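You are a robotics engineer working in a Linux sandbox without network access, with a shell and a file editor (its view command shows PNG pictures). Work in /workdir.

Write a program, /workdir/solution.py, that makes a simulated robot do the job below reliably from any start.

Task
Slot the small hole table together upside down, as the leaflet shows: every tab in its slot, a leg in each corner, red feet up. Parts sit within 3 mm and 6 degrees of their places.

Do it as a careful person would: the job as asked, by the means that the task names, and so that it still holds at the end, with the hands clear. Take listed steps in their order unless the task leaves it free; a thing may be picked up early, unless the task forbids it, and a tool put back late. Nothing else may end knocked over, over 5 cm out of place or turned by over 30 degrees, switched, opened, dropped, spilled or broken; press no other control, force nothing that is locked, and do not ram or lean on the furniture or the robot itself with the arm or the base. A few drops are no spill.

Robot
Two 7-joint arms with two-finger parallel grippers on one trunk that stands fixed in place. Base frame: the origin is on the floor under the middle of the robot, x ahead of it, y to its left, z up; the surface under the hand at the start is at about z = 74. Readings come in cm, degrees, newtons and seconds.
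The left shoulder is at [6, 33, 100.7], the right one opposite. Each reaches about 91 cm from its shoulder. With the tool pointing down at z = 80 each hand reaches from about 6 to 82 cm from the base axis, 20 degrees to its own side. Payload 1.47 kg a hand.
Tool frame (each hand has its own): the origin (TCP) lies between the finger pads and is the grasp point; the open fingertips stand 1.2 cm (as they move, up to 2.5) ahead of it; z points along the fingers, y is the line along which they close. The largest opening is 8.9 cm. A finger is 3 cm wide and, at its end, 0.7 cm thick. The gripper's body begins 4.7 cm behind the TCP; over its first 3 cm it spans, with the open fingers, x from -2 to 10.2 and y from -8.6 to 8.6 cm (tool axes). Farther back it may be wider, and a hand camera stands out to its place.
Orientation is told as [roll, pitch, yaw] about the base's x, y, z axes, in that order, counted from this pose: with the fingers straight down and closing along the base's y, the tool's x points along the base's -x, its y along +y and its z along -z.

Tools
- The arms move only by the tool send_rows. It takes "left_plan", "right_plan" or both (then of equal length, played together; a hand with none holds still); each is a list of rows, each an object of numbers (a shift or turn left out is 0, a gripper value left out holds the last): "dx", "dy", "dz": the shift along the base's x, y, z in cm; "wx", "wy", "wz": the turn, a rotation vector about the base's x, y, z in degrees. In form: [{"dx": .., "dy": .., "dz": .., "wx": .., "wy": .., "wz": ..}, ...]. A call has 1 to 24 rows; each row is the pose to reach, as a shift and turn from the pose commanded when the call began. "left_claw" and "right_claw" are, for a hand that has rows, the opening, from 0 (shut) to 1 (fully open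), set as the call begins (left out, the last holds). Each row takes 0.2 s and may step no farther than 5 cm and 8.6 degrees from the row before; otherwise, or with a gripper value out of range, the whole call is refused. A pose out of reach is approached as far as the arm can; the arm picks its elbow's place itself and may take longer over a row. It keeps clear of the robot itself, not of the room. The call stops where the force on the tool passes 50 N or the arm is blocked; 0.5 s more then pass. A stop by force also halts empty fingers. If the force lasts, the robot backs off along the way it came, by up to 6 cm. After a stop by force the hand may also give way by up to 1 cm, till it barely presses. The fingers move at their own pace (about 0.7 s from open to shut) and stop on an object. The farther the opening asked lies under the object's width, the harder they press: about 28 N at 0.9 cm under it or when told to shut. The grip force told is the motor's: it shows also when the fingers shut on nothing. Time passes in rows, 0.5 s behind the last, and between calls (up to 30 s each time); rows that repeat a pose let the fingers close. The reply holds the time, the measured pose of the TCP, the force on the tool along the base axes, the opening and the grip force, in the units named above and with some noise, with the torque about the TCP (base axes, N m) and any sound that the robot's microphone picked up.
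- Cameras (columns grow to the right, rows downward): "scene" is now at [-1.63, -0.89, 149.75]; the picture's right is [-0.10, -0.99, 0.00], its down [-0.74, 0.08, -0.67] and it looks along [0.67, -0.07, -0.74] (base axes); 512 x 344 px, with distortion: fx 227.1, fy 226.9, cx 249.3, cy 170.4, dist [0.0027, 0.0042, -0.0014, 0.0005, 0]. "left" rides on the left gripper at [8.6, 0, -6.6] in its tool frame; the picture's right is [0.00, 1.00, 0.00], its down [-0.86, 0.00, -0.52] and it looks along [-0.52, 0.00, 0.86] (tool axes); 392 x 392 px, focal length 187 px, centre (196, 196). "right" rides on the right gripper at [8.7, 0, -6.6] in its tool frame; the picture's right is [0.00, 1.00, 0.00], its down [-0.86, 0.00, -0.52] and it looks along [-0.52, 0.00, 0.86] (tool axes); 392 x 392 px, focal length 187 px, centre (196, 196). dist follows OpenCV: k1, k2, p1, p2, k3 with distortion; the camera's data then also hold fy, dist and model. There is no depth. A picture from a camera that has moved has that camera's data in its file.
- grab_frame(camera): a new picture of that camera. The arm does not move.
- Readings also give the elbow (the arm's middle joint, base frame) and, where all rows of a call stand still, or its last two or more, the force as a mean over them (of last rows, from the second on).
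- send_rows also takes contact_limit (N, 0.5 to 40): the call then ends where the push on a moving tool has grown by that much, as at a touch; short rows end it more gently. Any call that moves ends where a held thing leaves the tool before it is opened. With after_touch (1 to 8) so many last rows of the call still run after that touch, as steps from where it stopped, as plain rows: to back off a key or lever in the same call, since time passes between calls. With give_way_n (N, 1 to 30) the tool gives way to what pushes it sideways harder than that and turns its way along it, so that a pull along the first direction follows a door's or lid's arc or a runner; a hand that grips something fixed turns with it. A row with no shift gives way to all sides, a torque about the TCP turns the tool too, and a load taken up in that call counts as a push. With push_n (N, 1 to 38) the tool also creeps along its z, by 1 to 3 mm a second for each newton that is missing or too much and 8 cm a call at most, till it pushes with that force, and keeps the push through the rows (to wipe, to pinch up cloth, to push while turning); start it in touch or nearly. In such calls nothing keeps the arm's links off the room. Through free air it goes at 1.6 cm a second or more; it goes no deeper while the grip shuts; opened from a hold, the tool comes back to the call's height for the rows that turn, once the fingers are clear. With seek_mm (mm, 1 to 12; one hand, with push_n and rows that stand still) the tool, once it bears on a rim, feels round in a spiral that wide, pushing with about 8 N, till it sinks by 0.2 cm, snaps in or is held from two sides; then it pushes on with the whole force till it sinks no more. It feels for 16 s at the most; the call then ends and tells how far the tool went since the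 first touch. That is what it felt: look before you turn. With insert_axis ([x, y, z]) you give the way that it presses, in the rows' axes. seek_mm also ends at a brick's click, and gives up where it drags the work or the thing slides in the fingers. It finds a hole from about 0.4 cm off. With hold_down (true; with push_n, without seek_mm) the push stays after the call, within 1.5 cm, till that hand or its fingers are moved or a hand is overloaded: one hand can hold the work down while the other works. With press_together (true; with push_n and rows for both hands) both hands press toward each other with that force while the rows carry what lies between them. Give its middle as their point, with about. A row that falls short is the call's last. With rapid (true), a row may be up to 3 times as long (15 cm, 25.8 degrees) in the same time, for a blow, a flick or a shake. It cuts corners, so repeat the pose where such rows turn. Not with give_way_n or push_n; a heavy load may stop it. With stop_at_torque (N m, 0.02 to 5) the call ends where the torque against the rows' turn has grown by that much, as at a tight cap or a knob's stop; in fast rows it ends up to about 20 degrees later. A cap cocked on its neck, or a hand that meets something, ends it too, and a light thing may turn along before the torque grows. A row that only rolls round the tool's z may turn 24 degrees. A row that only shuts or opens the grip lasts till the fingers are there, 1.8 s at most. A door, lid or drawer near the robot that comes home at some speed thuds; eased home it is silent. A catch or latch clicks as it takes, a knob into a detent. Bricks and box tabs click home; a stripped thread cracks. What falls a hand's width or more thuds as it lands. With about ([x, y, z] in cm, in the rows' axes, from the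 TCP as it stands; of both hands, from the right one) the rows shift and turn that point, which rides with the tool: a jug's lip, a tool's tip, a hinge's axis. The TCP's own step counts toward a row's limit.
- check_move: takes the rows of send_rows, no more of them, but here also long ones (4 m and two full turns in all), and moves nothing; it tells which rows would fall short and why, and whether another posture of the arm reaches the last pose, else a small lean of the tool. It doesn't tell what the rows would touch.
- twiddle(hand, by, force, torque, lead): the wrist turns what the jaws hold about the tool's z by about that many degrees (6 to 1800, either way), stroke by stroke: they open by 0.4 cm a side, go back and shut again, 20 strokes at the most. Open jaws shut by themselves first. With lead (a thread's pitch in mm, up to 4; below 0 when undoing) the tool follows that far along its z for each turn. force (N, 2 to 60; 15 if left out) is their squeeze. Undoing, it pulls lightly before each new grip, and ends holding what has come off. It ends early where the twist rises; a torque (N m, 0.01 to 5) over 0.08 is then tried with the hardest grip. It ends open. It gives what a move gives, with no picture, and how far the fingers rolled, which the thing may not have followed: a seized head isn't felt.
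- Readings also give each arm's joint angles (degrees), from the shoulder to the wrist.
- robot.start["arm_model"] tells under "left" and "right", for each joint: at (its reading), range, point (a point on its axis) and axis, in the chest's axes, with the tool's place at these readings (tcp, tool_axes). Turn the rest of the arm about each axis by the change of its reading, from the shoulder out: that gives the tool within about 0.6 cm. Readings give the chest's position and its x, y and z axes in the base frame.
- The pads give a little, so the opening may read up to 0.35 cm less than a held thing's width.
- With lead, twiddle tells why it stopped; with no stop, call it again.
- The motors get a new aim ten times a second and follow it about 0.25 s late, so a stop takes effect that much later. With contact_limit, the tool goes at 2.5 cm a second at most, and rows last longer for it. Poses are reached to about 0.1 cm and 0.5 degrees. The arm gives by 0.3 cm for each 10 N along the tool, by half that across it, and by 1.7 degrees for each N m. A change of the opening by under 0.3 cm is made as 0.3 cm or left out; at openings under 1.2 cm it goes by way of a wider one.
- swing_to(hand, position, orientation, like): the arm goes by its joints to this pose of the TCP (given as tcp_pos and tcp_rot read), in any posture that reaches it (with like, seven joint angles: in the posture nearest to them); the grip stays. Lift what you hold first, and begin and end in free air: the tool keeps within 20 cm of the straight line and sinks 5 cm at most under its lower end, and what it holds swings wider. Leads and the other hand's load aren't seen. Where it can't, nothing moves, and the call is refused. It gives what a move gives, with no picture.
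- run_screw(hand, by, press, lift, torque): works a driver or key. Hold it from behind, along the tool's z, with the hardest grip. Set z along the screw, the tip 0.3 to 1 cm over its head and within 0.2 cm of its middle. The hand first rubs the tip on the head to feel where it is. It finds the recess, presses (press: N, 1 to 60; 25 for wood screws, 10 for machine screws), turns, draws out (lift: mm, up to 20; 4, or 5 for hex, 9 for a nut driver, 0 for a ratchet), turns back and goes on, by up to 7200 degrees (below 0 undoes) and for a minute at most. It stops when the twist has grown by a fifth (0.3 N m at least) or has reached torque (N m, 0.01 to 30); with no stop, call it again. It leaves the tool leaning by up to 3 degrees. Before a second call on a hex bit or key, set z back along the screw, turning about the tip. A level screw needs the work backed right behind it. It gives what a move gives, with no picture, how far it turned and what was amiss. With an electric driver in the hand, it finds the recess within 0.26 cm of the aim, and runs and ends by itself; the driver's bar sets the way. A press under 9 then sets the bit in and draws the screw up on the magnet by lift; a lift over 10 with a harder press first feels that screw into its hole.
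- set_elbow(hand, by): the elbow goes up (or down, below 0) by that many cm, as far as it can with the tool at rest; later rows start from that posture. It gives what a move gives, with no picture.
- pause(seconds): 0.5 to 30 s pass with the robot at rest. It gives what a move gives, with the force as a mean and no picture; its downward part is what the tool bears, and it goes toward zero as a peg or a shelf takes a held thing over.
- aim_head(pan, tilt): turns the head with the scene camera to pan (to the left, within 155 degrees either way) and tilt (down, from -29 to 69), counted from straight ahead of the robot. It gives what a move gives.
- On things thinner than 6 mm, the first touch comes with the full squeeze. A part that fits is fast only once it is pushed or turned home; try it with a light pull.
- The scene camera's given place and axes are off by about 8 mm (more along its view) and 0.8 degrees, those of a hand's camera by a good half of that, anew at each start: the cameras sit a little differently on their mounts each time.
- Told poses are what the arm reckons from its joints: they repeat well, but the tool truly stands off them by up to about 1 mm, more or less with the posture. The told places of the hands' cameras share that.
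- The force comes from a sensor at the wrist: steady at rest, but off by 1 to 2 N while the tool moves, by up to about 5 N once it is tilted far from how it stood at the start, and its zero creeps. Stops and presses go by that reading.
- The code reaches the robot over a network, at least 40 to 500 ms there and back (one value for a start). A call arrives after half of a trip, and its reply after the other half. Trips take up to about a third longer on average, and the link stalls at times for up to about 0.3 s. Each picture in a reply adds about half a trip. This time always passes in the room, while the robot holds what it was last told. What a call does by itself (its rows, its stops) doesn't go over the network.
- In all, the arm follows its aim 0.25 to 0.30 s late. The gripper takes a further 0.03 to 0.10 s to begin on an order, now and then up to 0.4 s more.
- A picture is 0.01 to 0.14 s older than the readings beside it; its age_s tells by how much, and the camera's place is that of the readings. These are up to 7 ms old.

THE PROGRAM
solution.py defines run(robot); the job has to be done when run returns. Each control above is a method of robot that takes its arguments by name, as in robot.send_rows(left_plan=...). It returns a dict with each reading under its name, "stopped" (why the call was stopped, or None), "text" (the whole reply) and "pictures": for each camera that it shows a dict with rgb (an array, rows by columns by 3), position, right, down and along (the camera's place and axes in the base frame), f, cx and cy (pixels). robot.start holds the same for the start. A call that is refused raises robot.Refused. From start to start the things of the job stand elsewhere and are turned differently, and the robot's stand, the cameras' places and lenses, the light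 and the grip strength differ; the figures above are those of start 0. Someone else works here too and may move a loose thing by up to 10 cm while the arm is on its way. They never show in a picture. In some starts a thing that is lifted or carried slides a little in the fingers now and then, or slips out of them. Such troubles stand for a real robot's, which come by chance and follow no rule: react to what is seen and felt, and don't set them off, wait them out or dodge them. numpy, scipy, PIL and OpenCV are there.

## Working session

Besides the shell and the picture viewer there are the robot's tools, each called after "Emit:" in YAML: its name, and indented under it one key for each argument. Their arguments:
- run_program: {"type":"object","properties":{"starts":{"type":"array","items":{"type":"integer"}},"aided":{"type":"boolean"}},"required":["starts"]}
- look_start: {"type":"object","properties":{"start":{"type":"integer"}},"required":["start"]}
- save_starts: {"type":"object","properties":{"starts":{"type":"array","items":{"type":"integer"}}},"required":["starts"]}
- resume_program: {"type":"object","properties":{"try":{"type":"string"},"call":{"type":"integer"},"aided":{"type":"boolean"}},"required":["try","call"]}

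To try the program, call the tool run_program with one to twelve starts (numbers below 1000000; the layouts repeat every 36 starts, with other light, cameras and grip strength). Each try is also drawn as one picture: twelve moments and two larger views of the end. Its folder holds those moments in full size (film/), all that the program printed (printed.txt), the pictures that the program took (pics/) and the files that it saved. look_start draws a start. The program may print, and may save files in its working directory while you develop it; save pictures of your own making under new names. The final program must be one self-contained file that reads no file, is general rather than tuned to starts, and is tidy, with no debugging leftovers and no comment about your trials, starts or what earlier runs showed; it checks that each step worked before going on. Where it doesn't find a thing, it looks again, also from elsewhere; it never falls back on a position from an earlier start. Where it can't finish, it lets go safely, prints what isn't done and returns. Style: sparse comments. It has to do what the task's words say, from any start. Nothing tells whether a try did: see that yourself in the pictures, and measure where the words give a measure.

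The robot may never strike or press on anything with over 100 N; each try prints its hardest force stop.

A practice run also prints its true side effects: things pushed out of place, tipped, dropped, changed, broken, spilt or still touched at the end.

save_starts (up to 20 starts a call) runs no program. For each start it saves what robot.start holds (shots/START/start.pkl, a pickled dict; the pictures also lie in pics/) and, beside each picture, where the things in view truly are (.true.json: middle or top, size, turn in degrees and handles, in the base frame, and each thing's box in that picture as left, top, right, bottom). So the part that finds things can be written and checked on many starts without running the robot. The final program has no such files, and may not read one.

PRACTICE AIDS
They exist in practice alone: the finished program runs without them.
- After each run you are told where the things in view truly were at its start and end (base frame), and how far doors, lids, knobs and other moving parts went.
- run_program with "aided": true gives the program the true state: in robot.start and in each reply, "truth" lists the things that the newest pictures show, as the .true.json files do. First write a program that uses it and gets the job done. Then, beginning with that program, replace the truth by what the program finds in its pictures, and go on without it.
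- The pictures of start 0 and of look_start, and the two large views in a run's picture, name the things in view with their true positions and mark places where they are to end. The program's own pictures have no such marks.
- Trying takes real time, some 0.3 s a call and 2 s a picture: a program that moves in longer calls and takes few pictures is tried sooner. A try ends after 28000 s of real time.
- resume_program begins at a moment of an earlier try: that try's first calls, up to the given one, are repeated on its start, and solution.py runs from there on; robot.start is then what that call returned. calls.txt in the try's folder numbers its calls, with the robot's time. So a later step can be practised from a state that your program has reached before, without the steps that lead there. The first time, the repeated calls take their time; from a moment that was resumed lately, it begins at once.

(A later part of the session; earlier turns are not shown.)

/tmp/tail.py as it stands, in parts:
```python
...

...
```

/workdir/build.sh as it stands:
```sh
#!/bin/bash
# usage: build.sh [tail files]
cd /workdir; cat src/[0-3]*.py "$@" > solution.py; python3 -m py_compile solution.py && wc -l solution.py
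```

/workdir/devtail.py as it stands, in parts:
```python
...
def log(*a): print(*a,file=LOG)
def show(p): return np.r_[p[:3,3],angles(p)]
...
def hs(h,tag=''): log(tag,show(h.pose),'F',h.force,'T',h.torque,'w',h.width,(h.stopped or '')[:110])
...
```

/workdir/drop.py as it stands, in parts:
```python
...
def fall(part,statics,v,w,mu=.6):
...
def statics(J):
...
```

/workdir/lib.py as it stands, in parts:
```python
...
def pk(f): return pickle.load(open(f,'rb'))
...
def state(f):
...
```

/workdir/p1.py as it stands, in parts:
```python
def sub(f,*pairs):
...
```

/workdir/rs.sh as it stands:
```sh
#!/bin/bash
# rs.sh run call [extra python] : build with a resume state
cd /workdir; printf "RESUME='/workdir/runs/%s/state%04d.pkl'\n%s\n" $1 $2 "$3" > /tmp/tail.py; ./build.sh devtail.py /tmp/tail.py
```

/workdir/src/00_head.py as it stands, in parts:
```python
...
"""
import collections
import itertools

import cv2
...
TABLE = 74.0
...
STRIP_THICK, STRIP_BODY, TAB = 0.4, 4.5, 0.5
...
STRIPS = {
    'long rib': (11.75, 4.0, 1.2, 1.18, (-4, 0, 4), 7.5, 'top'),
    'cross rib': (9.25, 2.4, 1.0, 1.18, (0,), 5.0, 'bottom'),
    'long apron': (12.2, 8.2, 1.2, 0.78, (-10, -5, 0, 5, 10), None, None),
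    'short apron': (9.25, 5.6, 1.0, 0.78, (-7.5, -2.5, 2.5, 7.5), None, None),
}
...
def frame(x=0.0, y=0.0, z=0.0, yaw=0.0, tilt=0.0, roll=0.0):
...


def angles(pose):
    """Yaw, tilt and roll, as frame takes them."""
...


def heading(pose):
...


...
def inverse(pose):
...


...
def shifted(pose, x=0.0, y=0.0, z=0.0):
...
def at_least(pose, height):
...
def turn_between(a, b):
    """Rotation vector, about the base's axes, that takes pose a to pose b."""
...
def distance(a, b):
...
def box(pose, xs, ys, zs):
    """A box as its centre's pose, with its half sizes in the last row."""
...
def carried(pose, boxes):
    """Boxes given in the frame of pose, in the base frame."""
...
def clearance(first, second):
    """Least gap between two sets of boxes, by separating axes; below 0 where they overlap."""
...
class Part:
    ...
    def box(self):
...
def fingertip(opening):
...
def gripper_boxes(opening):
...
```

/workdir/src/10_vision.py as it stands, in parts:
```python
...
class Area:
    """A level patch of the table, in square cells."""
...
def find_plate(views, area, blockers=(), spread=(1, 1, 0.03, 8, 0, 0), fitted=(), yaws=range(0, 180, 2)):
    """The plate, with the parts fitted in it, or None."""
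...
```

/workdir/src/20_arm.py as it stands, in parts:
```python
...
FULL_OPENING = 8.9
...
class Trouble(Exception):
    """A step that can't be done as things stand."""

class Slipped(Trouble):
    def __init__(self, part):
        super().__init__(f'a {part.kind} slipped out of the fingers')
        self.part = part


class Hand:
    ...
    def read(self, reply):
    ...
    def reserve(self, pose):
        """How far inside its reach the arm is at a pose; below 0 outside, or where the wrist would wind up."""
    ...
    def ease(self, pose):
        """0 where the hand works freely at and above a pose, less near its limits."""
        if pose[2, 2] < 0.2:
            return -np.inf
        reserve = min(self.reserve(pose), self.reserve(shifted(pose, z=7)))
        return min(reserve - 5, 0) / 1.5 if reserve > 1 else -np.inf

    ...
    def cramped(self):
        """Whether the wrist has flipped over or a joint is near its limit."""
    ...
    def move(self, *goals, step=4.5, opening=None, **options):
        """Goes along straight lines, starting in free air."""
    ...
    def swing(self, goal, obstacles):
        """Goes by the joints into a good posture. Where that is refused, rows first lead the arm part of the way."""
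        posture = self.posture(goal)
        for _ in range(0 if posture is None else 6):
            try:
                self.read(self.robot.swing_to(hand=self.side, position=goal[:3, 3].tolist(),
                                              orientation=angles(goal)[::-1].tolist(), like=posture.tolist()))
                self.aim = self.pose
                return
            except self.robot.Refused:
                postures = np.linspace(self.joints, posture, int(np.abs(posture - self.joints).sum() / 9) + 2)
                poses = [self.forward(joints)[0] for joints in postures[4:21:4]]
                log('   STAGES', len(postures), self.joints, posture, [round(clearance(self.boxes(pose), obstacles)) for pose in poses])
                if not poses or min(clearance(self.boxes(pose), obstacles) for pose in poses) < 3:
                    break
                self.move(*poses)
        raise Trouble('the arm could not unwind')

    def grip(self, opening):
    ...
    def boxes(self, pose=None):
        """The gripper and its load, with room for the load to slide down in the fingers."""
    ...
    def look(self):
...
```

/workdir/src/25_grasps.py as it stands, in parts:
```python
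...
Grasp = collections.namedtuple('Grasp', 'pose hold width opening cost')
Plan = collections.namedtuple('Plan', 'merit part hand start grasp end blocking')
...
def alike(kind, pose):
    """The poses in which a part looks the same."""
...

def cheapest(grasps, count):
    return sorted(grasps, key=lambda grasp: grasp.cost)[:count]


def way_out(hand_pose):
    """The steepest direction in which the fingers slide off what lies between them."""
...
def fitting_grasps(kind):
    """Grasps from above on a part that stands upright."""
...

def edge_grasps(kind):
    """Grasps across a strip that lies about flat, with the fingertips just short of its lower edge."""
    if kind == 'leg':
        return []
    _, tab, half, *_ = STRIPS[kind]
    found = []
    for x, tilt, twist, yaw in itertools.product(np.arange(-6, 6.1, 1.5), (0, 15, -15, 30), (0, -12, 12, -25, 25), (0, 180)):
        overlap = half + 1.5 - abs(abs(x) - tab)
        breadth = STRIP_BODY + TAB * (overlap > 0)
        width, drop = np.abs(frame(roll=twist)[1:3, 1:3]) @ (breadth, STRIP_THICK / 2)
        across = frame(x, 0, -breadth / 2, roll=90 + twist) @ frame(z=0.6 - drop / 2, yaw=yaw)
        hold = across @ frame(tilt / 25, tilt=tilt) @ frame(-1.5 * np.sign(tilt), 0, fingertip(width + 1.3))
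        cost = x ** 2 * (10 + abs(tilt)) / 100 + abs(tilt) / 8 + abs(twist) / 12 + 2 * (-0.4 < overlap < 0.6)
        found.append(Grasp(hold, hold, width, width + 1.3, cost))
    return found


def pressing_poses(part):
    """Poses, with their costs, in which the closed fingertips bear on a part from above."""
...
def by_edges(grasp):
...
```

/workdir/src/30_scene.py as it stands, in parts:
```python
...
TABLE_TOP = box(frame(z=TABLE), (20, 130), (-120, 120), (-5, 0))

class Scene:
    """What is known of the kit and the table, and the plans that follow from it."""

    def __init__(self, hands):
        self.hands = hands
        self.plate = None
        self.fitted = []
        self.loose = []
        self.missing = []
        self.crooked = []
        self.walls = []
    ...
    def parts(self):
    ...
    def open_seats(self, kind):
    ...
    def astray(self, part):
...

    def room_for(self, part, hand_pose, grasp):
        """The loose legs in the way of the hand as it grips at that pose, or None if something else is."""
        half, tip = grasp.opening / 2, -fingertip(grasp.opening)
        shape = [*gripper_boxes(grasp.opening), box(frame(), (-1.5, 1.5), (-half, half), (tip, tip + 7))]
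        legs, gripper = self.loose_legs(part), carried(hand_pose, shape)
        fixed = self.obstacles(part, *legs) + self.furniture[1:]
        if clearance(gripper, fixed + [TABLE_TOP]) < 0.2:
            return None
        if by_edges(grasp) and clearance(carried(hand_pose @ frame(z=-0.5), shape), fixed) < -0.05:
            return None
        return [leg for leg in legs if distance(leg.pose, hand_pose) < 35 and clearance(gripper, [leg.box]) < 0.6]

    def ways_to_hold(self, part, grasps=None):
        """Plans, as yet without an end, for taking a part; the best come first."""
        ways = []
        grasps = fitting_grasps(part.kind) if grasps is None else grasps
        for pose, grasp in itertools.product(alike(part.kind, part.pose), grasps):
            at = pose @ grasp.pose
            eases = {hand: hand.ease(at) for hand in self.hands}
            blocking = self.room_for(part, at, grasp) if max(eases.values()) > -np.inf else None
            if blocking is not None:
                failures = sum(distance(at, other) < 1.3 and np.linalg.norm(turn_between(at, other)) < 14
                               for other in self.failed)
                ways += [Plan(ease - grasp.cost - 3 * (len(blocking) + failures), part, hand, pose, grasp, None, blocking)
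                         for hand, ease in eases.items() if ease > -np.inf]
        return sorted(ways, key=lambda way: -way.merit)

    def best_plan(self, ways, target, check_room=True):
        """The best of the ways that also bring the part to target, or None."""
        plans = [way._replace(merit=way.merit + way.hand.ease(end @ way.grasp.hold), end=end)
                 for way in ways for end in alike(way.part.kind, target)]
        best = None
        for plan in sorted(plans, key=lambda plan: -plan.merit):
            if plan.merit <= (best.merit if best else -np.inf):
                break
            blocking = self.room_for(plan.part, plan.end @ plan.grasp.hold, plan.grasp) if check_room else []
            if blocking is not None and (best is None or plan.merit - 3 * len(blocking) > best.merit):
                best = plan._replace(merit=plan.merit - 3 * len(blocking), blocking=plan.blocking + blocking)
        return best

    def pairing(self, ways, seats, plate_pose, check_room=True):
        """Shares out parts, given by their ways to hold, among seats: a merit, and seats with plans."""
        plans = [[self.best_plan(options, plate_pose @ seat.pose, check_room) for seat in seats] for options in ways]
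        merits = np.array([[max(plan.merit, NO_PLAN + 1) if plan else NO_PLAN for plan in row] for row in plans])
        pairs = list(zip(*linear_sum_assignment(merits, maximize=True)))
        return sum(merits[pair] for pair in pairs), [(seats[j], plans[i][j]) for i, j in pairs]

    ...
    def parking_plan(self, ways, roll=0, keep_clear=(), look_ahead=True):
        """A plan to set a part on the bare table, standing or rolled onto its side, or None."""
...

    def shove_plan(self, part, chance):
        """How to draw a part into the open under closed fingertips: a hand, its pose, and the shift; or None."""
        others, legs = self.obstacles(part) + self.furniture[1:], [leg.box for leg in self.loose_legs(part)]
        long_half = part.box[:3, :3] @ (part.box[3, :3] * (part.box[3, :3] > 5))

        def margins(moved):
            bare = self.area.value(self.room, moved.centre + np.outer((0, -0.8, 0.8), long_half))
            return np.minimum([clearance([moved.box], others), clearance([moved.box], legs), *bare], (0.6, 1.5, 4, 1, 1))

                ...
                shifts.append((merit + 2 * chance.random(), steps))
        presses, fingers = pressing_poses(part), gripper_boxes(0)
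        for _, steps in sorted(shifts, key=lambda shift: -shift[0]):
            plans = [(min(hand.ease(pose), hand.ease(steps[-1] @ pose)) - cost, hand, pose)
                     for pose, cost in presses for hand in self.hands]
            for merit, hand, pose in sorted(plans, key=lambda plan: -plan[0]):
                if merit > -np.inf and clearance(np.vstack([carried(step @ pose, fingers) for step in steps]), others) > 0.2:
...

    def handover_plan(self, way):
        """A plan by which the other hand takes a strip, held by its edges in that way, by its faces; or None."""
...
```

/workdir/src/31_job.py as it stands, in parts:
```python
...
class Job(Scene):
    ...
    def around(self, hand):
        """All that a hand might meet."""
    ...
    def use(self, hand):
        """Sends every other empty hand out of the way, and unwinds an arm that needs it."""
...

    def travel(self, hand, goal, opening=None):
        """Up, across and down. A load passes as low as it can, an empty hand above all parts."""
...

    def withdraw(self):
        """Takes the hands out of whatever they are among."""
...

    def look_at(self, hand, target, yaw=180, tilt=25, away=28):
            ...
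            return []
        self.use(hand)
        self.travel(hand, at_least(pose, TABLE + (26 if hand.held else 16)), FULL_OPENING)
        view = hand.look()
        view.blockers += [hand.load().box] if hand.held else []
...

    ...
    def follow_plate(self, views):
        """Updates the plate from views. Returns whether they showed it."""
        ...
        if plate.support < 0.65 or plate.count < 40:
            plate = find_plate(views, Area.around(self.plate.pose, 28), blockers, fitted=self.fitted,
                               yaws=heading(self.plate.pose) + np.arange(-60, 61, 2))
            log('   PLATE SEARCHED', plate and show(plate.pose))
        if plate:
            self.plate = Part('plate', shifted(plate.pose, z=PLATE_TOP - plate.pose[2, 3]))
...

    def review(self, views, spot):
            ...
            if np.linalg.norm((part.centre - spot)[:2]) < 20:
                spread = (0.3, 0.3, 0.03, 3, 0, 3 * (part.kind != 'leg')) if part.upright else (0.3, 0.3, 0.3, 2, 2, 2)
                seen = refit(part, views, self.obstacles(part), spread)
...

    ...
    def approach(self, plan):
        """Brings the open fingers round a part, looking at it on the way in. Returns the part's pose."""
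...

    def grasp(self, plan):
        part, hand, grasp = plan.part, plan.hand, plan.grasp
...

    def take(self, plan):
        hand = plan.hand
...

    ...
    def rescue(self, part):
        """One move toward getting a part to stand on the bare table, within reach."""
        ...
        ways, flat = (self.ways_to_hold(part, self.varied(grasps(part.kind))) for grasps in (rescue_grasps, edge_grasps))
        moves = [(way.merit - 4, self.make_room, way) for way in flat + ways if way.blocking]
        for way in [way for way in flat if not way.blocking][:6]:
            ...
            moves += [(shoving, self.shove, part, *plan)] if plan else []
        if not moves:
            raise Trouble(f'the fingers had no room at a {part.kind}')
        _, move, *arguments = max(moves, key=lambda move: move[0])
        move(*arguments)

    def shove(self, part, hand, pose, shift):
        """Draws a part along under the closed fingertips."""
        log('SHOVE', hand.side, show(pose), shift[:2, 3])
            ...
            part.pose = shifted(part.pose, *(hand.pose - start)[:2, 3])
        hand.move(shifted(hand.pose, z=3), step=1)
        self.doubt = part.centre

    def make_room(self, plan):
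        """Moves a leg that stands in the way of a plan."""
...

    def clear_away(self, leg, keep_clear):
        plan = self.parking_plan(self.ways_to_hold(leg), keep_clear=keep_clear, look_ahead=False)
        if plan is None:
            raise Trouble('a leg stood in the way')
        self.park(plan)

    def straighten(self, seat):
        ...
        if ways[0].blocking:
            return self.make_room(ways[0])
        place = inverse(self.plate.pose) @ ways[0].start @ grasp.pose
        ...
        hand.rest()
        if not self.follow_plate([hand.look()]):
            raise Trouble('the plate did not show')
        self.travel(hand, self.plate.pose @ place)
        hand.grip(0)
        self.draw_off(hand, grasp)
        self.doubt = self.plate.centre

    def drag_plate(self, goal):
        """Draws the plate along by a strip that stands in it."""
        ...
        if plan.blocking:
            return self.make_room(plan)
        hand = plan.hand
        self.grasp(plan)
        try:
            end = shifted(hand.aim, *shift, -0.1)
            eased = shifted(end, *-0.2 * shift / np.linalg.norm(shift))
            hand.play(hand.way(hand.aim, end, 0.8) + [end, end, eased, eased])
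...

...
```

```bash
cd /workdir && cut -c1-140 runs/036_start1025/log.txt | tail -24
```

```text
   gripped 0.5 [ 67.62   5.52  78.56 178.1   25.    -0.7 ] F [-1.1 -0.5  0.1] T [-0.03 -0.12  0.05] w 0.4 
   gripped 0.5 [ 67.62   5.52  78.56 178.1   25.    -0.7 ] F [-1.1 -0.5  0.1] T [-0.03 -0.12  0.05] w 0.4 
k0 [ 67.62   5.53  78.56 178.1   25.    -0.7 ] F [-1.  -0.9  0. ] T [-0.02 -0.15  0.05] w 0.4 
    rib in hand [ 0.09 -0.09 -0.   -0.11  0.84  0.02] 0.93 plate [ 67.81  10.63  74.72 178.49]
k1 [ 67.13   5.68  78.63 177.9   25.5   -0.5 ] F [ 6.8 -2.4  0.1] T [-0.11 -0.16 -0.15] w 0.4 
    rib in hand [-0.01 -0.1   0.01 -0.29  0.78  0.  ] 0.93 plate [ 67.44  10.74  74.76 177.73]
k2 [ 66.32   5.84  78.67 177.7   25.6   -0.6 ] F [ 5.4 -2.   0.2] T [-0.01 -0.07 -0.23] w 0.4 
    rib in hand [-0.08 -0.11 -0.02 -0.39  0.77 -0.02] 0.9 plate [ 66.76  10.93  74.74 177.26]
k3 [ 65.62   5.99  78.7  177.5   25.5   -0.7 ] F [ 6.8 -1.  -0.3] T [-0.07 -0.33 -0.38] w 0.4 
    rib in hand [-0.01 -0.08  0.01 -0.39  0.99  0.  ] 0.9 plate [ 66.1   11.05  74.73 177.1 ]
k4 [ 64.81   6.16  78.64 177.5   25.5   -0.6 ] F [ 6.3 -1.6  0.1] T [-0.08 -0.38 -0.35] w 0.4 
    rib in hand [-0.02 -0.09 -0.   -0.46  0.45  0.  ] 0.9 plate [ 65.34  11.23  74.74 176.98]
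k5 [ 64.01   6.32  78.68 177.4   25.6   -0.7 ] F [ 6.  -1.3 -0.1] T [-0.06 -0.33 -0.35] w 0.4 
    rib in hand [-0.19 -0.08  0.01 -0.36  0.79 -0.04] 0.93 plate [ 64.64  11.38  74.72 177.03]
k6 [ 63.27   6.45  78.73 177.5   25.6   -0.6 ] F [ 6.2 -0.8 -0.5] T [-0.08 -0.12 -0.39] w 0.4 
    rib in hand [-0.26 -0.09  0.02 -0.38  0.83 -0.05] 0.95 plate [ 63.95  11.52  74.76 177.07]
k7 [ 62.48   6.6   78.73 177.5   25.6   -0.6 ] F [ 6.7 -1.5  0. ] T [-0.05 -0.26 -0.39] w 0.4 
    rib in hand [ 0.52 -0.11  0.01 -0.42  0.68  0.11] 0.9 plate [ 63.25  11.67  74.73 177.02]
k8 [ 61.65   6.77  78.71 177.5   25.6   -0.5 ] F [ 5.4 -1.1 -0.1] T [-0.05 -0.26 -0.4 ] w 0.4 
    rib in hand [-0.01 -0.09  0.03 -0.38  0.81  0.  ] 0.93 plate [ 62.52  11.81  74.75 177.02]
k9 [ 60.85   6.89  78.66 177.5   25.6   -0.6 ] F [ 6.4 -0.9 -0.2] T [-0.02 -0.35 -0.4 ] w 0.4 
    rib in hand [-0.01 -0.08  0.02 -0.39  0.71  0.  ] 0.93 plate [ 61.79  11.93  74.73 177.04]
k10 [ 60.1    7.01  78.68 177.4   25.7   -0.6 ] F [ 6.6 -1.7 -0.7] T [ 0.01 -0.4  -0.37] w 0.4 
    rib in hand [ 0.54 -0.11  0.03 -0.34  0.83  0.11] 0.9 plate [ 61.09  12.07  74.74 176.99]
```

```bash
cd /workdir && grep -n "" runs/035_start1020/log.txt | sed -n '/slipped/,$p' | grep -v "^[0-9]*:      \[" | grep -v "review\|check " | cut -c1-200 | head -60
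```

```text
220:TROUBLE a leg slipped out of the fingers
221:   plate [64.97  2.48 74.55 87.72] 0.9 456
222:   FOUND ('leg', array([ 37.1 , -39.11,  76.03, 109.69,  -0.  , -90.  ]), 0.72, 0.38)
223:== call 372
224:RESCUE leg [ 37.1  -39.11  76.03 109.69  -0.   -90.  ]
225:park at [ 41.16 -35.62  76.   -90.   -90.    45.  ]
226:take leg right [  37.1   -39.11   76.03 -124.08  -90.    143.77] grasp [  0.9   0.   -8.    0.  -75.  180. ] merit -1.2
227:   seen [ 0.01 -0.   -0.05  1.28 -1.02 -0.59] 0.67 41
228:   seen [-0.01  0.03  0.14  0.48  1.15 -0.04] 0.62 37
229:   gripped -0.3 [  44.72  -36.42   77.06 -161.1   -13.8     0.7 ] F [-0.3  0.   0.3] T [0.   0.11 0.02] w 4.0 
230:   gripped -0.3 [  44.72  -36.42   77.06 -161.1   -13.8     0.7 ] F [-0.3  0.   0.3] T [0.   0.11 0.02] w 4.0 
231:   down [ 46.86 -41.45  77.08 135.   -14.1    0.  ] F [-0.1 -0.3 -2.7] T [ 0.   -0.06  0.01] w 4.0 stopped in row 5 (right hand): the force on the tool changed by as much as was asked; the command
232:   plate [64.99  2.47 74.56 87.65] 0.86 281
233:   FOUND ('leg', array([  41.14,  -35.75,   76.02, -113.07,  -90.  ,   68.32]), 0.74, 0.52)
234:== call 396
235:RESCUE leg [  41.14  -35.75   76.02 -113.07  -90.     68.32]
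236:park at [ 43.05 -29.51  85.     0.    -0.     0.  ]
237:take leg left [ 41.14 -35.75  76.02  66.93  90.   -68.32] grasp [ -0.9   0.   -3.    0.  -30.    0. ] merit -0.7
238:   seen [-0.4   0.02 -0.04  0.07 -1.95  0.46] 0.84 43
239:   seen [-0.07 -0.   -0.02 -0.13 -0.79  0.1 ] 0.75 38
240:   seen [ 0.18  0.02  0.01 -0.08  1.57 -0.13] 0.69 35
241:   gripped -1.0 [ 43.38 -38.05  77.33 134.4   57.3   -0.5 ] F [ 1.2 -2.6  2. ] T [0.06 0.01 0.23] w 4.0 
242:   gripped -1.0 [ 43.38 -38.05  77.33 134.4   57.3   -0.5 ] F [ 1.2 -2.6  2. ] T [0.06 0.01 0.23] w 4.0 
243:   SWING to [ 41.96 -29.51 109.     0.   -31.53   0.  ] joints [-115.5  -59.5  140.    20.1   51.6   77.9  -33.2] from [ 42.98 -35.39 109.    95.    31.3   -0.4 ] F [ 0.6 -2.7 -4.7] T [0.25 0.06 0
244:TROUBLE the arm could not unwind
245:   SWING to [ 31.93 -34.33 109.   180.    30.     0.  ] joints [-92.4 -59.5 120.4  24.3  27.8  86.3  47.8] from [ 33.83 -34.44 108.98 164.6   30.4   -0.1 ] F [ 0.7 -0.8 -2.1] T [0.16 0.21 0.06] w 
246:TROUBLE the arm could not unwind
247:   SWING to [ 30.02 -35.09 109.   180.    30.     0.  ] joints [-93.3 -60.1 120.7  22.4  27.8  87.3  48.6] from [ 33.66 -34.47 108.89 164.9   30.4   -0.1 ] F [ 0.7 -1.1 -2.5] T [0.17 0.18 0.07] w 
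248:TROUBLE the arm could not unwind
249:   SWING to [ 30.01 -35.08 109.   180.    30.     0.  ] joints [-93.2 -60.  120.9  22.5  27.4  87.4  49.2] from [ 33.59 -34.42 108.92 165.4   30.4    0.1 ] F [ 0.5 -1.  -2.6] T [0.16 0.16 0.07] w 
250:TROUBLE the arm could not unwind
251:   SWING to [ 30.01 -35.05 109.   180.    30.     0.  ] joints [-94.1 -60.6 121.2  20.5  27.5  88.4  50. ] from [ 33.48 -34.36 108.85 165.9   30.3    0.1 ] F [ 0.7 -1.1 -2.4] T [0.16 0.17 0.07] w 
252:GAVE UP dev: repeated the arm could not unwind
253:park at [ 43.05 -29.51  85.     0.    -0.     0.  ]
254:   SWING to [ 41.96 -29.51 109.     0.   -31.53   0.  ] joints [-101.3  -57.9  122.3   21.5   45.2   91.3   12. ] from [ 35.1  -33.15 108.82 133.2   18.3   -0.2 ] F [ 0.5 -1.4 -3.4] T [0.21 0.08 0
```

```bash
cd /workdir && rm -rf src_v6 && cp -r src src_v6 && cat p1.py && (nohup python3 t20.py 1 > /tmp/t20_before.txt 2>&1 &) ; sleep 2; sed -n 274,285p src/31_job.py
```

```text
def sub(f,*pairs):
    s=open('/workdir/src/'+f).read()
    for a,b in zip(pairs[::2],pairs[1::2]):
        if isinstance(a,tuple):
            i=s.index(a[0]); j=s.index(a[1],i+1); s=s[:i]+b+s[j:]
        else:
            assert s.count(a)==1,(s.count(a),a); s=s.replace(a,b)
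    open('/workdir/src/'+f,'w').write(s)
    # Handling

    def sight(self, part, pose, view, spread):
        """The part's pose, nearest to the given one, as a view shows it."""
        seen = refit(Part(part.kind, pose), [view], self.obstacles(part), spread)
        log('   seen', show(inverse(pose) @ seen.pose), round(seen.support, 2), seen.count)
        if seen.support < 0.4:
            raise Trouble(f'the {part.kind} was no longer there')
        part.pose = seen.pose
        return seen.pose

    def approach(self, plan):
```

```bash
cd /workdir && cat > e1.py <<'EOF'
from p1 import sub
sub('20_arm.py',
'''class Slipped(Trouble):''','''class OutOfReach(Trouble):
    """The arm stopped short without meeting anything."""


class Slipped(Trouble):''',
'''        reserve = min(self.reserve(pose), self.reserve(shifted(pose, z=7)))
''','''        reserve = min(self.reserve(pose), self.reserve(shifted(pose, z=7)), pose[1, 3] * self.outward + 30)
''',
"raise Trouble('the arm could not unwind')","raise OutOfReach('the arm could not unwind')")
sub('00_head.py','import collections\n','import collections\nimport contextlib\n')
sub('25_grasps.py',
'''def edge_grasps(kind):''','''def pinches():
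    """Grasps on just the top edge of an upright strip, against which something may lean."""
    holds = [(frame(x, 0, fingertip(0) - depth), 2 + abs(x) / 2 + depth) for x in (0, -2, 2) for depth in (0.5, 0.9)]
    return [Grasp(hold, hold, STRIP_THICK, 1.6, cost) for hold, cost in holds]


def edge_grasps(kind):''')
sub('30_scene.py',
('    def room_for(self','    def pairing(self'),'''    def room_for(self, part, hand_pose, grasp):
        """The standing parts in the way of the hand as it grips at that pose, or None if something else is."""
        half, tip = grasp.opening / 2, -fingertip(grasp.opening)
        shape = [*gripper_boxes(grasp.opening), box(frame(), (-1.5, 1.5), (-half, half), (tip, tip + 7))]
        gripper = carried(hand_pose, shape)

        def meets(boxes, gap):
            return clearance(gripper, boxes) < gap or (
                by_edges(grasp) and clearance(carried(hand_pose @ frame(z=-0.5), shape), boxes) < -0.05)

        others = [other for other in self.loose if distance(other.pose, part.pose) > 0.01]
        movable = [other for other in others if other.upright and (other.kind == 'leg' or not part.upright)]
        fallen = [other for other in others if not other.upright]
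        if (clearance(gripper, [TABLE_TOP]) < 0.2 or meets([other.box for other in fallen], -0.5)
                or meets(self.obstacles(part, *movable, *fallen) + self.furniture[1:], 0.2)):
            return None
        return [other for other in movable
                if distance(other.pose, hand_pose) < 35 and meets([other.box], 0.6 if other.kind == 'leg' else 0.2)]

    def setbacks(self, hand, pose):
        """How often a hand has failed at about that pose."""
        return sum(failure.hand is hand and distance(pose, failure.pose) < failure.reach
                   and np.linalg.norm(turn_between(pose, failure.pose)) < 10 + 3 * failure.reach
                   for failure in self.failed)

    def ways_to_hold(self, part, grasps=None):
        """Plans, as yet without an end, for taking a part; the best come first."""
        ways = []
        grasps = fitting_grasps(part.kind) if grasps is None else grasps
        for pose, grasp in itertools.product(alike(part.kind, part.pose), grasps):
            at = pose @ grasp.pose
            eases = {hand: hand.ease(at) for hand in self.hands}
            blocking = self.room_for(part, at, grasp) if max(eases.values()) > -np.inf else None
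            for hand, ease in eases.items():
                if blocking is not None and ease > -np.inf:
                    merit = ease - grasp.cost - 3 * (len(blocking) + self.setbacks(hand, at))
                    ways.append(Plan(merit, part, hand, pose, grasp, None, blocking))
        return sorted(ways, key=lambda way: -way.merit)

    def best_plan(self, ways, target, check_room=True):
        """The best of the ways that also bring the part to target, or None."""
        plans = [way._replace(merit=way.merit + way.hand.ease(end @ way.grasp.hold), end=end)
                 for way in ways for end in alike(way.part.kind, target)]
        best = None
        for plan in sorted(plans, key=lambda plan: -plan.merit):
            if plan.merit <= (best.merit if best else -np.inf):
                break
            at = plan.end @ plan.grasp.hold
            blocking = self.room_for(plan.part, at, plan.grasp) if check_room else []
            if blocking is not None:
                merit = plan.merit - 3 * (len(blocking) + self.setbacks(plan.hand, at))
                if best is None or merit > best.merit:
                    best = plan._replace(merit=merit, blocking=plan.blocking + blocking)
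        return best

''',
'''    def shove_plan(self''','''    def clearing_plan(self, part, keep_clear):
        """A plan to park a standing part that is in the way, or None."""
        grasps = fitting_grasps(part.kind) + (pinches() if part.kind in STRIPS else [])
        return self.parking_plan(self.ways_to_hold(part, grasps), 0, keep_clear, look_ahead=part.kind in STRIPS)

    def shove_plan(self''',
'''        presses, fingers = pressing_poses(part), gripper_boxes(0)
''','''        presses, fingers = pressing_poses(part), gripper_boxes(0)
''',
'''            plans = [(min(hand.ease(pose), hand.ease(steps[-1] @ pose)) - cost, hand, pose)
                     for pose, cost in presses for hand in self.hands]
''','''            plans = [(min(hand.ease(pose), hand.ease(steps[-1] @ pose)) - cost - 3 * self.setbacks(hand, pose), hand, pose)
                     for pose, cost in presses for hand in self.hands]
''',
'''

class Scene:''','''
Failure = collections.namedtuple('Failure', 'hand pose reach')


class Scene:''')
sub('25_grasps.py','''def cheapest(''','''def swept(plan):
    """The gripper's boxes at the start of a plan and at its end."""
    poses = [plan.start @ plan.grasp.pose] + ([] if plan.end is None else [plan.end @ plan.grasp.hold])
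    return np.vstack([carried(pose, gripper_boxes(plan.grasp.opening)) for pose in poses])


def cheapest(''')
sub('31_job.py',
('    def travel(self','    def withdraw(self'),'''    def passing_height(self, hand, goal):
        """A load passes as low as it can, an empty hand above all parts."""
        across, lowest = np.hypot(*(goal - hand.pose)[:2, 3]), min(hand.pose[2, 3], goal[2, 3])
        if across < (2 if hand.held else 0.6) and np.linalg.norm(turn_between(hand.pose, goal)) < 3:
            return lowest
        if across > 10 and not hand.held:
            lowest = max(lowest, TABLE + 16)
        for obstacles in (self.around(hand), self.obstacles() + [TABLE_TOP]):
            for z in np.arange(lowest, TABLE + 35):
                start, end = at_least(hand.pose, z), at_least(goal, z)
                if all(clearance(hand.boxes(pose), obstacles) > 1 for pose in [start] + hand.way(start, end, 2)):
                    return z
        return TABLE + 35

    def travel(self, hand, goal, opening=None):
        """Up, across and down."""
        z = self.passing_height(hand, goal)
        start, end = at_least(hand.pose, z), at_least(goal, z)
        if distance(hand.pose, start) > 0.1 and not hand.move(start, step=3):
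            raise Trouble('the hand met something on its way up')
        with self.attempt(hand, goal, 9):
            through = hand.move(end, opening=opening)
            if through and not hand.at(end) and (hand.cramped() or not hand.at(end, 3)):
                hs(hand, '   SWING to %s joints %s from' % (show(end), hand.joints))
                high = TABLE + self.chance.uniform(26, 34)
                hand.move(at_least(hand.pose, high))
                hand.swing(at_least(end, high), self.around(hand))
                through = hand.move(end)
            if through and hand.at(end) and distance(end, goal) > 0.1:
                through = hand.move(goal, step=2.5, contact_limit=12)
            if not through:
                hs(hand, '   MET on the way to %s at' % show(goal))
                raise Trouble('the hand met something on its way')
            if not hand.at(goal):
                hs(hand, '   SHORT of %s joints %s at' % (show(goal), hand.joints))
                raise OutOfReach('the hand could not get to where it was going')

    @contextlib.contextmanager
    def attempt(self, hand, pose, reach):
        """Notes a failure, so that later plans keep away from that pose."""
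        try:
            yield
        except Trouble as trouble:
            if not isinstance(trouble, Slipped):
                self.failed.append(Failure(hand, pose, reach))
            raise

''',
'''        self.travel(hand, at_least(pose, TABLE + (26 if hand.held else 16)), FULL_OPENING)
''','''        with contextlib.suppress(OutOfReach):
            self.travel(hand, at_least(pose, TABLE + (26 if hand.held else 16)), FULL_OPENING)
''',
'''            plate = find_plate(views, Area.around(self.plate.pose, 28), blockers, fitted=self.fitted,
                               yaws=heading(self.plate.pose) + np.arange(-60, 61, 2))
            log('   PLATE SEARCHED', plate and show(plate.pose))
''','''            found = find_plate(views, Area.around(self.plate.pose, 28), blockers, fitted=self.fitted,
                               yaws=heading(self.plate.pose) + np.arange(-60, 61, 2))
            log('   PLATE SEARCHED', found and show(found.pose))
            plate = found or plate.support > 0.5 and plate.count > 150 and plate
''',
"(0.3, 0.3, 0.03, 3, 0, 3 * (part.kind != 'leg')) if","(0.3, 0.3, 0.03, 3, 0, 0) if",
('    def grasp(self, plan)','    def take(self'),'''    def close_on(self, hand, grasp):
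        """Shuts the fingers, and once more farther over if they push the part aside."""
        if by_edges(grasp) and not hand.move(hand.pose @ frame(z=-1.4), step=0.15, contact_limit=3):
            hand.move(hand.pose @ frame(z=0.1))
        free = hand.force
        hand.grip(0)
        for _ in range(2):
            sideways = (hand.force - free) @ hand.pose[:3, 1]
            hs(hand, '   gripped %.1f' % sideways)
            if abs(sideways) > 3 and not by_edges(grasp):
                hand.move(hand.pose @ frame(y=np.sign(sideways) * 0.2), opening=grasp.width + 1)
                hand.grip(0)

    def grasp(self, plan):
        part, hand, grasp = plan.part, plan.hand, plan.grasp
        log('take', part.kind, hand.side, show(plan.start), 'grasp', show(grasp.pose), 'merit', round(plan.merit, 1))
        with self.attempt(hand, plan.start @ grasp.pose, 1.3):
            pose = self.approach(plan)
            self.close_on(hand, grasp)
            offset = inverse(hand.pose) @ pose @ grasp.pose
            if hand.width > grasp.width + 0.1 and not np.allclose(grasp.pose, grasp.hold):
                # The part needs room to turn into line with the fingers.
                hand.move(shifted(hand.pose, *1.2 * way_out(hand.pose)), step=0.4)
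                hs(hand, '   eased')
            if abs(hand.width - grasp.width) > min(0.7, 0.6 * grasp.width):
                raise Trouble(f'the fingers missed the {part.kind}')
        hand.held = Part(part.kind, frame(offset[0, 3], 0, offset[2, 3], tilt=angles(offset)[1]) @ inverse(grasp.hold))
        hand.grasp = grasp

''',
('        moves = [(way.merit - 4, self.make_room','        if not moves:'),'''        moves = []
        for way in [way for way in flat if not way.blocking][:6]:
            offer = self.handover_plan(way)
            if offer:
                moves.append((way.merit - 3, self.hand_over, way, offer))
                break
        for options, roll, detour in ((ways, 0, 0), (flat, 90, 7), (ways, 90 if part.kind == 'leg' else 135, 6)):
            if options and all(move[0] < options[0].merit - detour for move in moves):
                plan = self.parking_plan(options, roll)
                moves += [(plan.merit - detour, self.park, plan)] if plan else []
        tried = []
        for way in sorted(flat + ways, key=lambda way: -way.merit):
            for other in way.blocking:
                if other not in tried and all(move[0] < way.merit - 4 for move in moves):
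                    tried.append(other)
                    plan = self.clearing_plan(other, swept(way))
                    moves += [(way.merit - 4, self.park, plan)] if plan else []
        slanted = np.abs(part.pose[2, :3]).max() < 0.97
        shoving = -8 - 5 * slanted - self.moves[len(self.fitted)]
        if all(move[0] < shoving for move in moves):
            plan = self.shove_plan(part, self.chance)
            moves += [(shoving, self.shove, part, *plan)] if plan else []
''',
'''        move(*arguments)
''','''        move(*arguments)
        if part in self.loose:
            self.doubt = part.centre
''',
'''        self.use(hand)
        self.travel(hand, shifted(pose, z=2), 0)
''','''        self.failed.append(Failure(hand, pose, 1.3))
        self.use(hand)
        self.travel(hand, shifted(pose, z=2), 0)
''',
'''        hand.move(shifted(hand.pose, z=3), step=1)
        self.doubt = part.centre
''','''        hand.move(shifted(hand.pose, z=3), step=1)
''',
('    def make_room(self','        if plan is None:\n            raise Trouble(\'a leg stood'),'''    def clear_away(self, leg, keep_clear):
        plan = self.clearing_plan(leg, keep_clear)
''',
'return self.make_room(ways[0])','return self.clear_away(ways[0].blocking[0], swept(ways[0]))',
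'''            return self.make_room(plan)
        hand = plan.hand
        self.grasp(plan)
        try:
            end = shifted(hand.aim, *shift, -0.1)
''','''            return self.clear_away(plan.blocking[0], swept(plan))
        hand = plan.hand
        self.grasp(plan)
        try:
            # Drawn lengthwise, the strip creeps in the fingers and would ride up out of its slots.
            end = shifted(hand.aim, *shift, -0.1 - 0.06 * abs(shift @ plan.start[:2, 0]))
''',
'''        if not self.follow_plate([hand.look()]):
            raise Trouble('the plate did not show')

    # The steps''','''        self.doubt = self.plate.centre

    # The steps''',
'''            return self.make_room(plan)
        self.fit_part''','''            return self.clear_away(plan.blocking[0], swept(plan))
        self.fit_part''')
EOF
python3 e1.py && ./build.sh devtail.py && grep -n "make_room\|self.failed" src/*.py; sed -i 's/    J.make_room=.*//; s/J.park=lambda plan: out.append((.park%d.%round(abs(angles(plan.end)\[2\])),plan))/J.park=lambda plan: out.append(("park%d"%round(abs(angles(plan.end)[2])) if plan.part is part else "room:"+plan.part.kind.replace(" ",""),plan))/' t20.py; cat > t23.py <<'EOF'
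from lib import *
from t20 import decide
J=state(sys.argv[1])
for part in J.loose:
    if J.astray(part):
        t=time.time()
        out=[]
        J.park=lambda plan: out.append(('park',plan.part.kind,plan.hand.side,plan.merit,show(plan.start),show(plan.grasp.pose),show(plan.end)))
        J.hand_over=lambda w,o: out.append(('hand',w.merit)); J.shove=lambda *a: out.append(('shove',a[2:]))
        J.rescue(part); print(out,time.time()-t)
EOF
python3 t23.py runs/035_start1011/state0073.pkl;  python3 t23.py runs/035_start1020/state0396.pkl; python3 t23.py runs/035_start1020/state0372.pkl; wc -l /tmp/t20_before.txt
```

```text
2161 solution.py
src/30_scene.py:22:        self.failed = []
src/30_scene.py:96:                   for failure in self.failed)
src/31_job.py:100:                self.failed.append(Failure(hand, pose, reach))
src/31_job.py:584:        self.failed.append(Failure(hand, pose, 1.3))
258 /tmp/t20_before.txtTraceback (most recent call last):
  File "/workdir/t23.py", line 2, in <module>
    from t20 import decide
  File "/workdir/t20.py", line 3, in <module>
    D=[d for f in sys.argv[1].split(',') for d in pk(f'drops{f}.pkl')]
                                                  ~~^^^^^^^^^^^^^^^^^
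  File "/workdir/lib.py", line 20, in pk
    def pk(f): return pickle.load(open(f,'rb'))
                                  ~~~~^^^^^^^^
FileNotFoundError: [Errno 2] No such file or directory: 'dropsruns/035_start1011/state0073.pkl.pkl'
Traceback (most recent call last):
  File "/workdir/t23.py", line 2, in <module>
    from t20 import decide
  File "/workdir/t20.py", line 3, in <module>
    D=[d for f in sys.argv[1].split(',') for d in pk(f'drops{f}.pkl')]
                                                  ~~^^^^^^^^^^^^^^^^^
  File "/workdir/lib.py", line 20, in pk
    def pk(f): return pickle.load(open(f,'rb'))
                                  ~~~~^^^^^^^^
FileNotFoundError: [Errno 2] No such file or directory: 'dropsruns/035_start1020/state0396.pkl.pkl'
Traceback (most recent call last):
  File "/workdir/t23.py", line 2, in <module>
    from t20 import decide
  File "/workdir/t20.py", line 3, in <module>
    D=[d for f in sys.argv[1].split(',') for d in pk(f'drops{f}.pkl')]
                                                  ~~^^^^^^^^^^^^^^^^^
  File "/workdir/lib.py", line 20, in pk
    def pk(f): return pickle.load(open(f,'rb'))
                                  ~~~~^^^^^^^^
FileNotFoundError: [Errno 2] No such file or directory: 'dropsruns/035_start1020/state0372.pkl.pkl'
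```

```bash
cd /workdir && sed -i '/from t20/d' t23.py && python3 t23.py runs/035_start1011/state0073.pkl;  python3 t23.py runs/035_start1020/state0396.pkl; python3 t23.py runs/035_start1020/state0372.pkl; awk '{print $2}' /tmp/t20_before.txt | sort | uniq -c
```

```text
RESCUE long rib [ 62.33  29.26  78.87   0.12  -0.01 -55.13]
[('park', 'long apron', 'left', -2.5, array([  62.1 ,   29.62,   79.45, -179.92,   -0.  ,  -10.06]), array([0.  , 0.  , 1.94, 0.  , 0.  , 0.  ]), array([ 51.9 ,  41.81,  79.  , 180.  ,  -0.  ,   0.  ]))] 0.5394697189331055
RESCUE leg [  41.14  -35.75   76.02 -113.07  -90.     68.32]
[('park', 'leg', 'right', -1.25, array([  41.14,  -35.75,   76.02, -113.07,  -90.  ,   68.32]), array([  0.9,   0. ,  -8. ,   0. , -75. , 180. ]), array([  47.05,  -32.01,   76.  , -135.  ,  -90.  ,   45.  ]))] 0.9954831600189209
RESCUE leg [ 37.1  -39.11  76.03 109.69  -0.   -90.  ]
[('park', 'leg', 'right', -1.25, array([  37.1 ,  -39.11,   76.03, -124.08,  -90.  ,  143.77]), array([  0.9,   0. ,  -8. ,   0. , -75. , 180. ]), array([  47.05,  -32.01,   76.  , -135.  ,  -90.  ,   45.  ]))] 1.052159309387207
     26 cross
     66 hand
     25 leg
     70 long
     36 ok
     50 park0
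      4 room
     22 short
     23 shove
```

```bash
cd /workdir && sed -n 1,200p drop.py | grep -n "^def \|^if __name\|^for " ; sed -n '/^def settle/,/^def /p' drop.py | head -30; tail -25 drop.py; grep -E "shove|STUCK" /tmp/t20_before.txt | cut -c1-100
```

```text
2:def points(h):
11:def cross(a,b): return a[...,[1,2,0]]*b[...,[2,0,1]]-a[...,[2,0,1]]*b[...,[1,2,0]]
12:def fall(part,statics,v,w,mu=.6):
33:def statics(J):
44:if __name__=='__main__':
        sl=[s for s in J.slots if ('long' in s.kind)==long]; x=np.mean([s.pose[0,3] for s in sl]); ys=[s.pose[1,3] for s in sl]; y=min(ys)+5.1; bar=6 if long else 7.75
        f=frame(x,y,TABLE)
        S+=[box(f,(u-.6,u+.6),(-6.6,6.6),(-3,2.3)) for u in (-bar,bar)]+[box(f,(-bar,bar),(u-.6,u+.6),(-3,.5)) for u in (-3.4,3.4)]
    return S
if __name__=='__main__':
    rng=np.random.default_rng(int(sys.argv[1])); out=[]
    files=[f for r in sys.argv[2:] for f in sorted(glob.glob(f'runs/{r}/state*.pkl'))]
    for f in files:
        J=state(f); kind=J.due()
        if kind is None or J.missing or J.holder() or any(map(J.astray,J.loose)): continue
        pairs=[p for p in J.pairing([J.ways_to_hold(p) for p in J.loose if p.kind==kind],J.open_seats(kind),J.plate.pose)[1] if p[1] and not p[1].blocking]
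        if not pairs: continue
        seat,plan=max(pairs,key=lambda p:p[1].merit); hand=plan.hand; J.loose.remove(plan.part)
        hand.held=Part(kind,inverse(plan.grasp.hold)); hand.width=plan.grasp.width
        a,b=shifted(plan.start@plan.grasp.hold,z=2),shifted(plan.end@plan.grasp.hold,z=RIMS[kind][0]+3)
        obs=J.obstacles()+[TABLE_TOP]
        for z in np.arange(min(a[2,3],b[2,3]),TABLE+35):
            s,e=at_least(a,z),at_least(b,z)
            if all(clearance(hand.boxes(p),obs)>1 for p in [s]+hand.way(s,e,2)): break
        path=hand.way(a,s,.5)+hand.way(s,e,.5)+hand.way(e,b,.5)+[b]*6; S=statics(J)
        for _ in range(5):
            i=rng.integers(len(path)-1); d=(path[i+1]-path[i])[:3,3]; part=hand.held.on(path[i]); part.pose=part.pose@frame(0,0,-.5,0,rng.normal(0,5),rng.normal(0,2))
            pose=fall(part,S,d/(np.linalg.norm(d)+1e-6)*rng.uniform(0,22),rng.normal(0,.5,3),rng.uniform(.4,.9))
            out.append((f,kind,plan.part.pose,pose)); pickle.dump(out,open(f'drops{sys.argv[1]}.pkl','wb'))
            print(f[5:],kind,show(pose),flush=True)
3 shove long rib [  55.   16.   75.  128.   -4. -175.] shift [ 0.93 -1.18] 2s
32 shove long apron [73.  1. 74. 80. -0. 90.] shift [ 2.6  14.77] 1s
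36 shove short apron [ 59.  -8.  76. 168.   0.  72.] shift [-9.78  2.07] 1s
37 shove short apron [ 55. -13.  76. 165.  -3. -69.] shift [ 2.9  -0.75] 1s
54 shove long rib [  73.   27.   80. -178.   -2.  -50.] shift [0.71 1.32] 1s
59 shove long rib [  72.   27.   80. -179.   -1.  -51.] shift [1.28 0.78] 1s
64 shove long rib [  72.   34.   76. -180.    0.   90.] shift [ 0.76 -1.29] 0s
68 shove long rib [81. 12. 75. 92.  0. 90.] shift [-5.28  2.84] 1s
89 shove long apron [  48.    6.   74.  111.    1. -154.] shift [ 0.54 -1.4 ] 5s
92 shove long apron [77. 11. 74. 98.  0. 90.] shift [ 0.92 -1.18] 0s
94 shove long apron [77. 10. 74. 96. -0. 90.] shift [1.21 0.89] 1s
100 shove short apron [  71.   -6.   74.  177.    0. -144.] shift [ 1.5  -0.07] 6s
105 shove leg [ 48.  15.  76. 109. -90. 170.] shift [ 0.22 -1.48] 0s
110 shove leg [ 51.  23.  76. 118.   0. -90.] shift [2.66 1.39] 0s
117 shove leg [ 62.  -5.  77. 168.  27.  86.] shift [-9.4  -3.41] 0s
119 shove leg [  69.  -20.   76. -174.    0.  -90.] shift [ 1.37 -0.6 ] 1s
121 shove leg [  67.   24.   77. -104.  -55.  -90.] shift [-5.82  1.46] 0s
131 shove long rib [ 55.  22.  80. 179.   1. -51.] shift [-10.     0.13] 1s
132 shove long rib [  53.   17.   75.  178.    0. -110.] shift [ 0.69 -1.33] 1s
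134 shove long rib [ 51.   8.  75. 180.  -0. -90.] shift [ 0.74 -1.3 ] 1s
140 shove cross rib [  53.  -22.   78.  163.   16. -122.] shift [-1.09 -1.03] 1s
171 shove leg [ 54.  10.  77.  57. -90. 111.] shift [-2.01 -2.22] 0s
174 shove leg [ 42.  31.  76. 155.  -0.  90.] shift [1.23 0.87] 0s
195 shove long rib [  68.   23.   80. -179.   -1.  -52.] shift [-15.   -0.3] 1s
203 shove long rib [ 68.  11.  75. 110.   0. 125.] shift [ 2.95 -0.54] 1s
210 shove cross rib [ 66.  -6.  75. 180.  -0.  75.] shift [-10.     0.09] 1s
```

```bash
cd /workdir && cat > t24.py <<'EOF'
from lib import *
import lib
src=open('drop.py').read(); exec(src[src.index('def points'):src.index("if __name__")])
lib.log=lambda *a: None
D=[d for f in sys.argv[1].split(',') for d in pk(f'drops{f}.pkl')]
idx=[int(a) for a in sys.argv[2:]] or range(len(D))
for i in idx:
    f,kind,p0,pose=D[i]; J=state(f); J.loose=[p for p in J.loose if distance(p.pose,p0)>.1]; part=Part(kind,pose); J.loose.append(part)
    for h in J.hands: h.held=None
    steps=[]; t=time.time(); end=[]
    def redrop():
        J.loose.remove(part); part.pose=fall(part,statics(J),np.zeros(3),np.zeros(3)); J.loose.append(part)
    def park(plan):
        own=plan.part is part
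        steps.append(('stand' if plan.end[2,2]>.9 else 'lay')+'(%.0f)'%plan.merit if own else 'room:%s(%.0f)'%(plan.part.kind.replace(' ',''),plan.merit))
        plan.part.pose=plan.end
        if not own and plan.part.kind!='leg' or own and not part.upright and np.abs(part.pose[2,:3]).max()<.97: redrop()
    def hand_over(way,offer): steps.append('hand(%.0f)'%way.merit); end.append('ok')
    def shove(p,hand,pose,shift):
        J.failed.append(Failure(hand,pose,1.3)); slant=np.abs(p.pose[2,:3]).max()<.97
        steps.append('%s%.0f'%('SLANTSHOVE' if slant else 'shove',np.linalg.norm(shift[:2,3]))); p.pose=shift@p.pose; redrop()
    J.park,J.hand_over,J.shove=park,hand_over,shove
    J.fit_part=lambda seat,plan: end.append('ok')
    for k in range(8):
        J.moves[len(J.fitted)]+=1
        try:
            if J.astray(part): J.rescue(part)
            else:
                J.loose=[p for p in J.loose]; pairs=J.pairing([J.ways_to_hold(part)],J.open_seats(kind),J.plate.pose)[1]
                if pairs[0][1]: end.append('ok')
                else: J.rescue(part)
        except Trouble as e: steps.append('T:'+str(e)); end.append('STUCK')
        if part not in J.loose: end.append('overlap')
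        if end: break
    print(i,(end or ['LONG'])[0],kind,show(pose).round(0),*steps,'%.0fs'%(time.time()-t),flush=True)
EOF
(nohup python3 t24.py 1 > /tmp/t24_1.txt 2>&1 &); ./rs.sh 035_start1011 47; sleep 100; tail -3 /tmp/t24_1.txt
```

```text
2163 solution.py
145 ok long apron [ 57.  16.  83. 179. -23.  -0.] stand(-0) 1s
146 ok long apron [ 51.   1.  79. 175.  -0. -90.] hand(0) 0s
147 ok long apron [  50.   -1.   75. -170.    2.   98.] room:leg(0) hand(-1) 1s
```

Emit:
resume_program:
  try: "035_start1011"
  call: 47

```text
start 1011: the program ran to its end; ended at 769 s after 490 calls; force stops 0; side effects: none; picture: runs/037_start1011/film.png
truly, at the start (base frame, cm): slotted hole plate middle [61.8, 2.0, 74.3], turned -178.0 degrees; long rib middle [62.0, 32.6, 76.9], turned 0.0 degrees; long apron middle [62.0, 29.2, 76.9], turned 0.0 degrees; long rib middle [62.0, 25.8, 76.9], turned 0.0 degrees; long apron middle [62.0, 22.4, 76.9], turned 0.0 degrees; cross rib middle [62.0, -13.4, 76.9], turned 0.0 degrees; short apron middle [62.0, -16.8, 76.9], turned 0.0 degrees; cross rib middle [62.0, -20.2, 76.9], turned 0.0 degrees; short apron middle [62.0, -23.6, 76.9], turned 0.0 degrees; square tube leg middle [59.9, -29.2, 79.5], turned 135.0 degrees; square tube leg middle [41.7, -29.6, 79.5], turned 104.0 degrees; square tube leg middle [47.3, -13.4, 79.5], turned 7.0 degrees; square tube leg middle [43.9, -22.8, 79.5], turned 7.0 degrees; pipe flange middle [60.4, -52.0, 74.9], turned -90.0 degrees; stop peg middle [68.6, -52.5, 77.5], turned -90.0 degrees; knurled nut middle [52.6, -53.0, 74.8], turned -90.0 degrees
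truly, at the end (base frame, cm): slotted hole plate middle [61.4, 1.8, 74.3], turned -179.0 degrees; long rib middle [61.3, 6.8, 76.6], turned 0.0 degrees; long apron middle [61.2, 11.4, 76.6], turned 1.0 degrees; long rib middle [61.4, -3.2, 76.6], turned 1.0 degrees; long apron middle [61.4, -7.7, 76.6], turned 1.0 degrees; cross rib middle [68.8, 1.9, 76.6], turned -90.0 degrees; short apron middle [73.4, 2.0, 76.6], turned -89.0 degrees; cross rib middle [53.9, 1.8, 76.6], turned 91.0 degrees; short apron middle [49.3, 1.7, 76.6], turned 91.0 degrees; square tube leg middle [51.6, -5.5, 80.1], turned -180.0 degrees; square tube leg middle [51.4, 9.0, 80.1], turned -180.0 degrees; square tube leg middle [71.0, 9.2, 80.1], turned 91.0 degrees; square tube leg middle [71.1, -5.3, 80.1], turned 91.0 degrees; blue hose middle [48.5, 54.5, 74.5]; knurled nut middle [52.6, -53.0, 74.8], turned -90.0 degrees; knurled nut middle [52.6, -60.0, 74.8], turned -90.0 degrees
Setback: a long rib slipped out of the fingers
The table is assembled.
```

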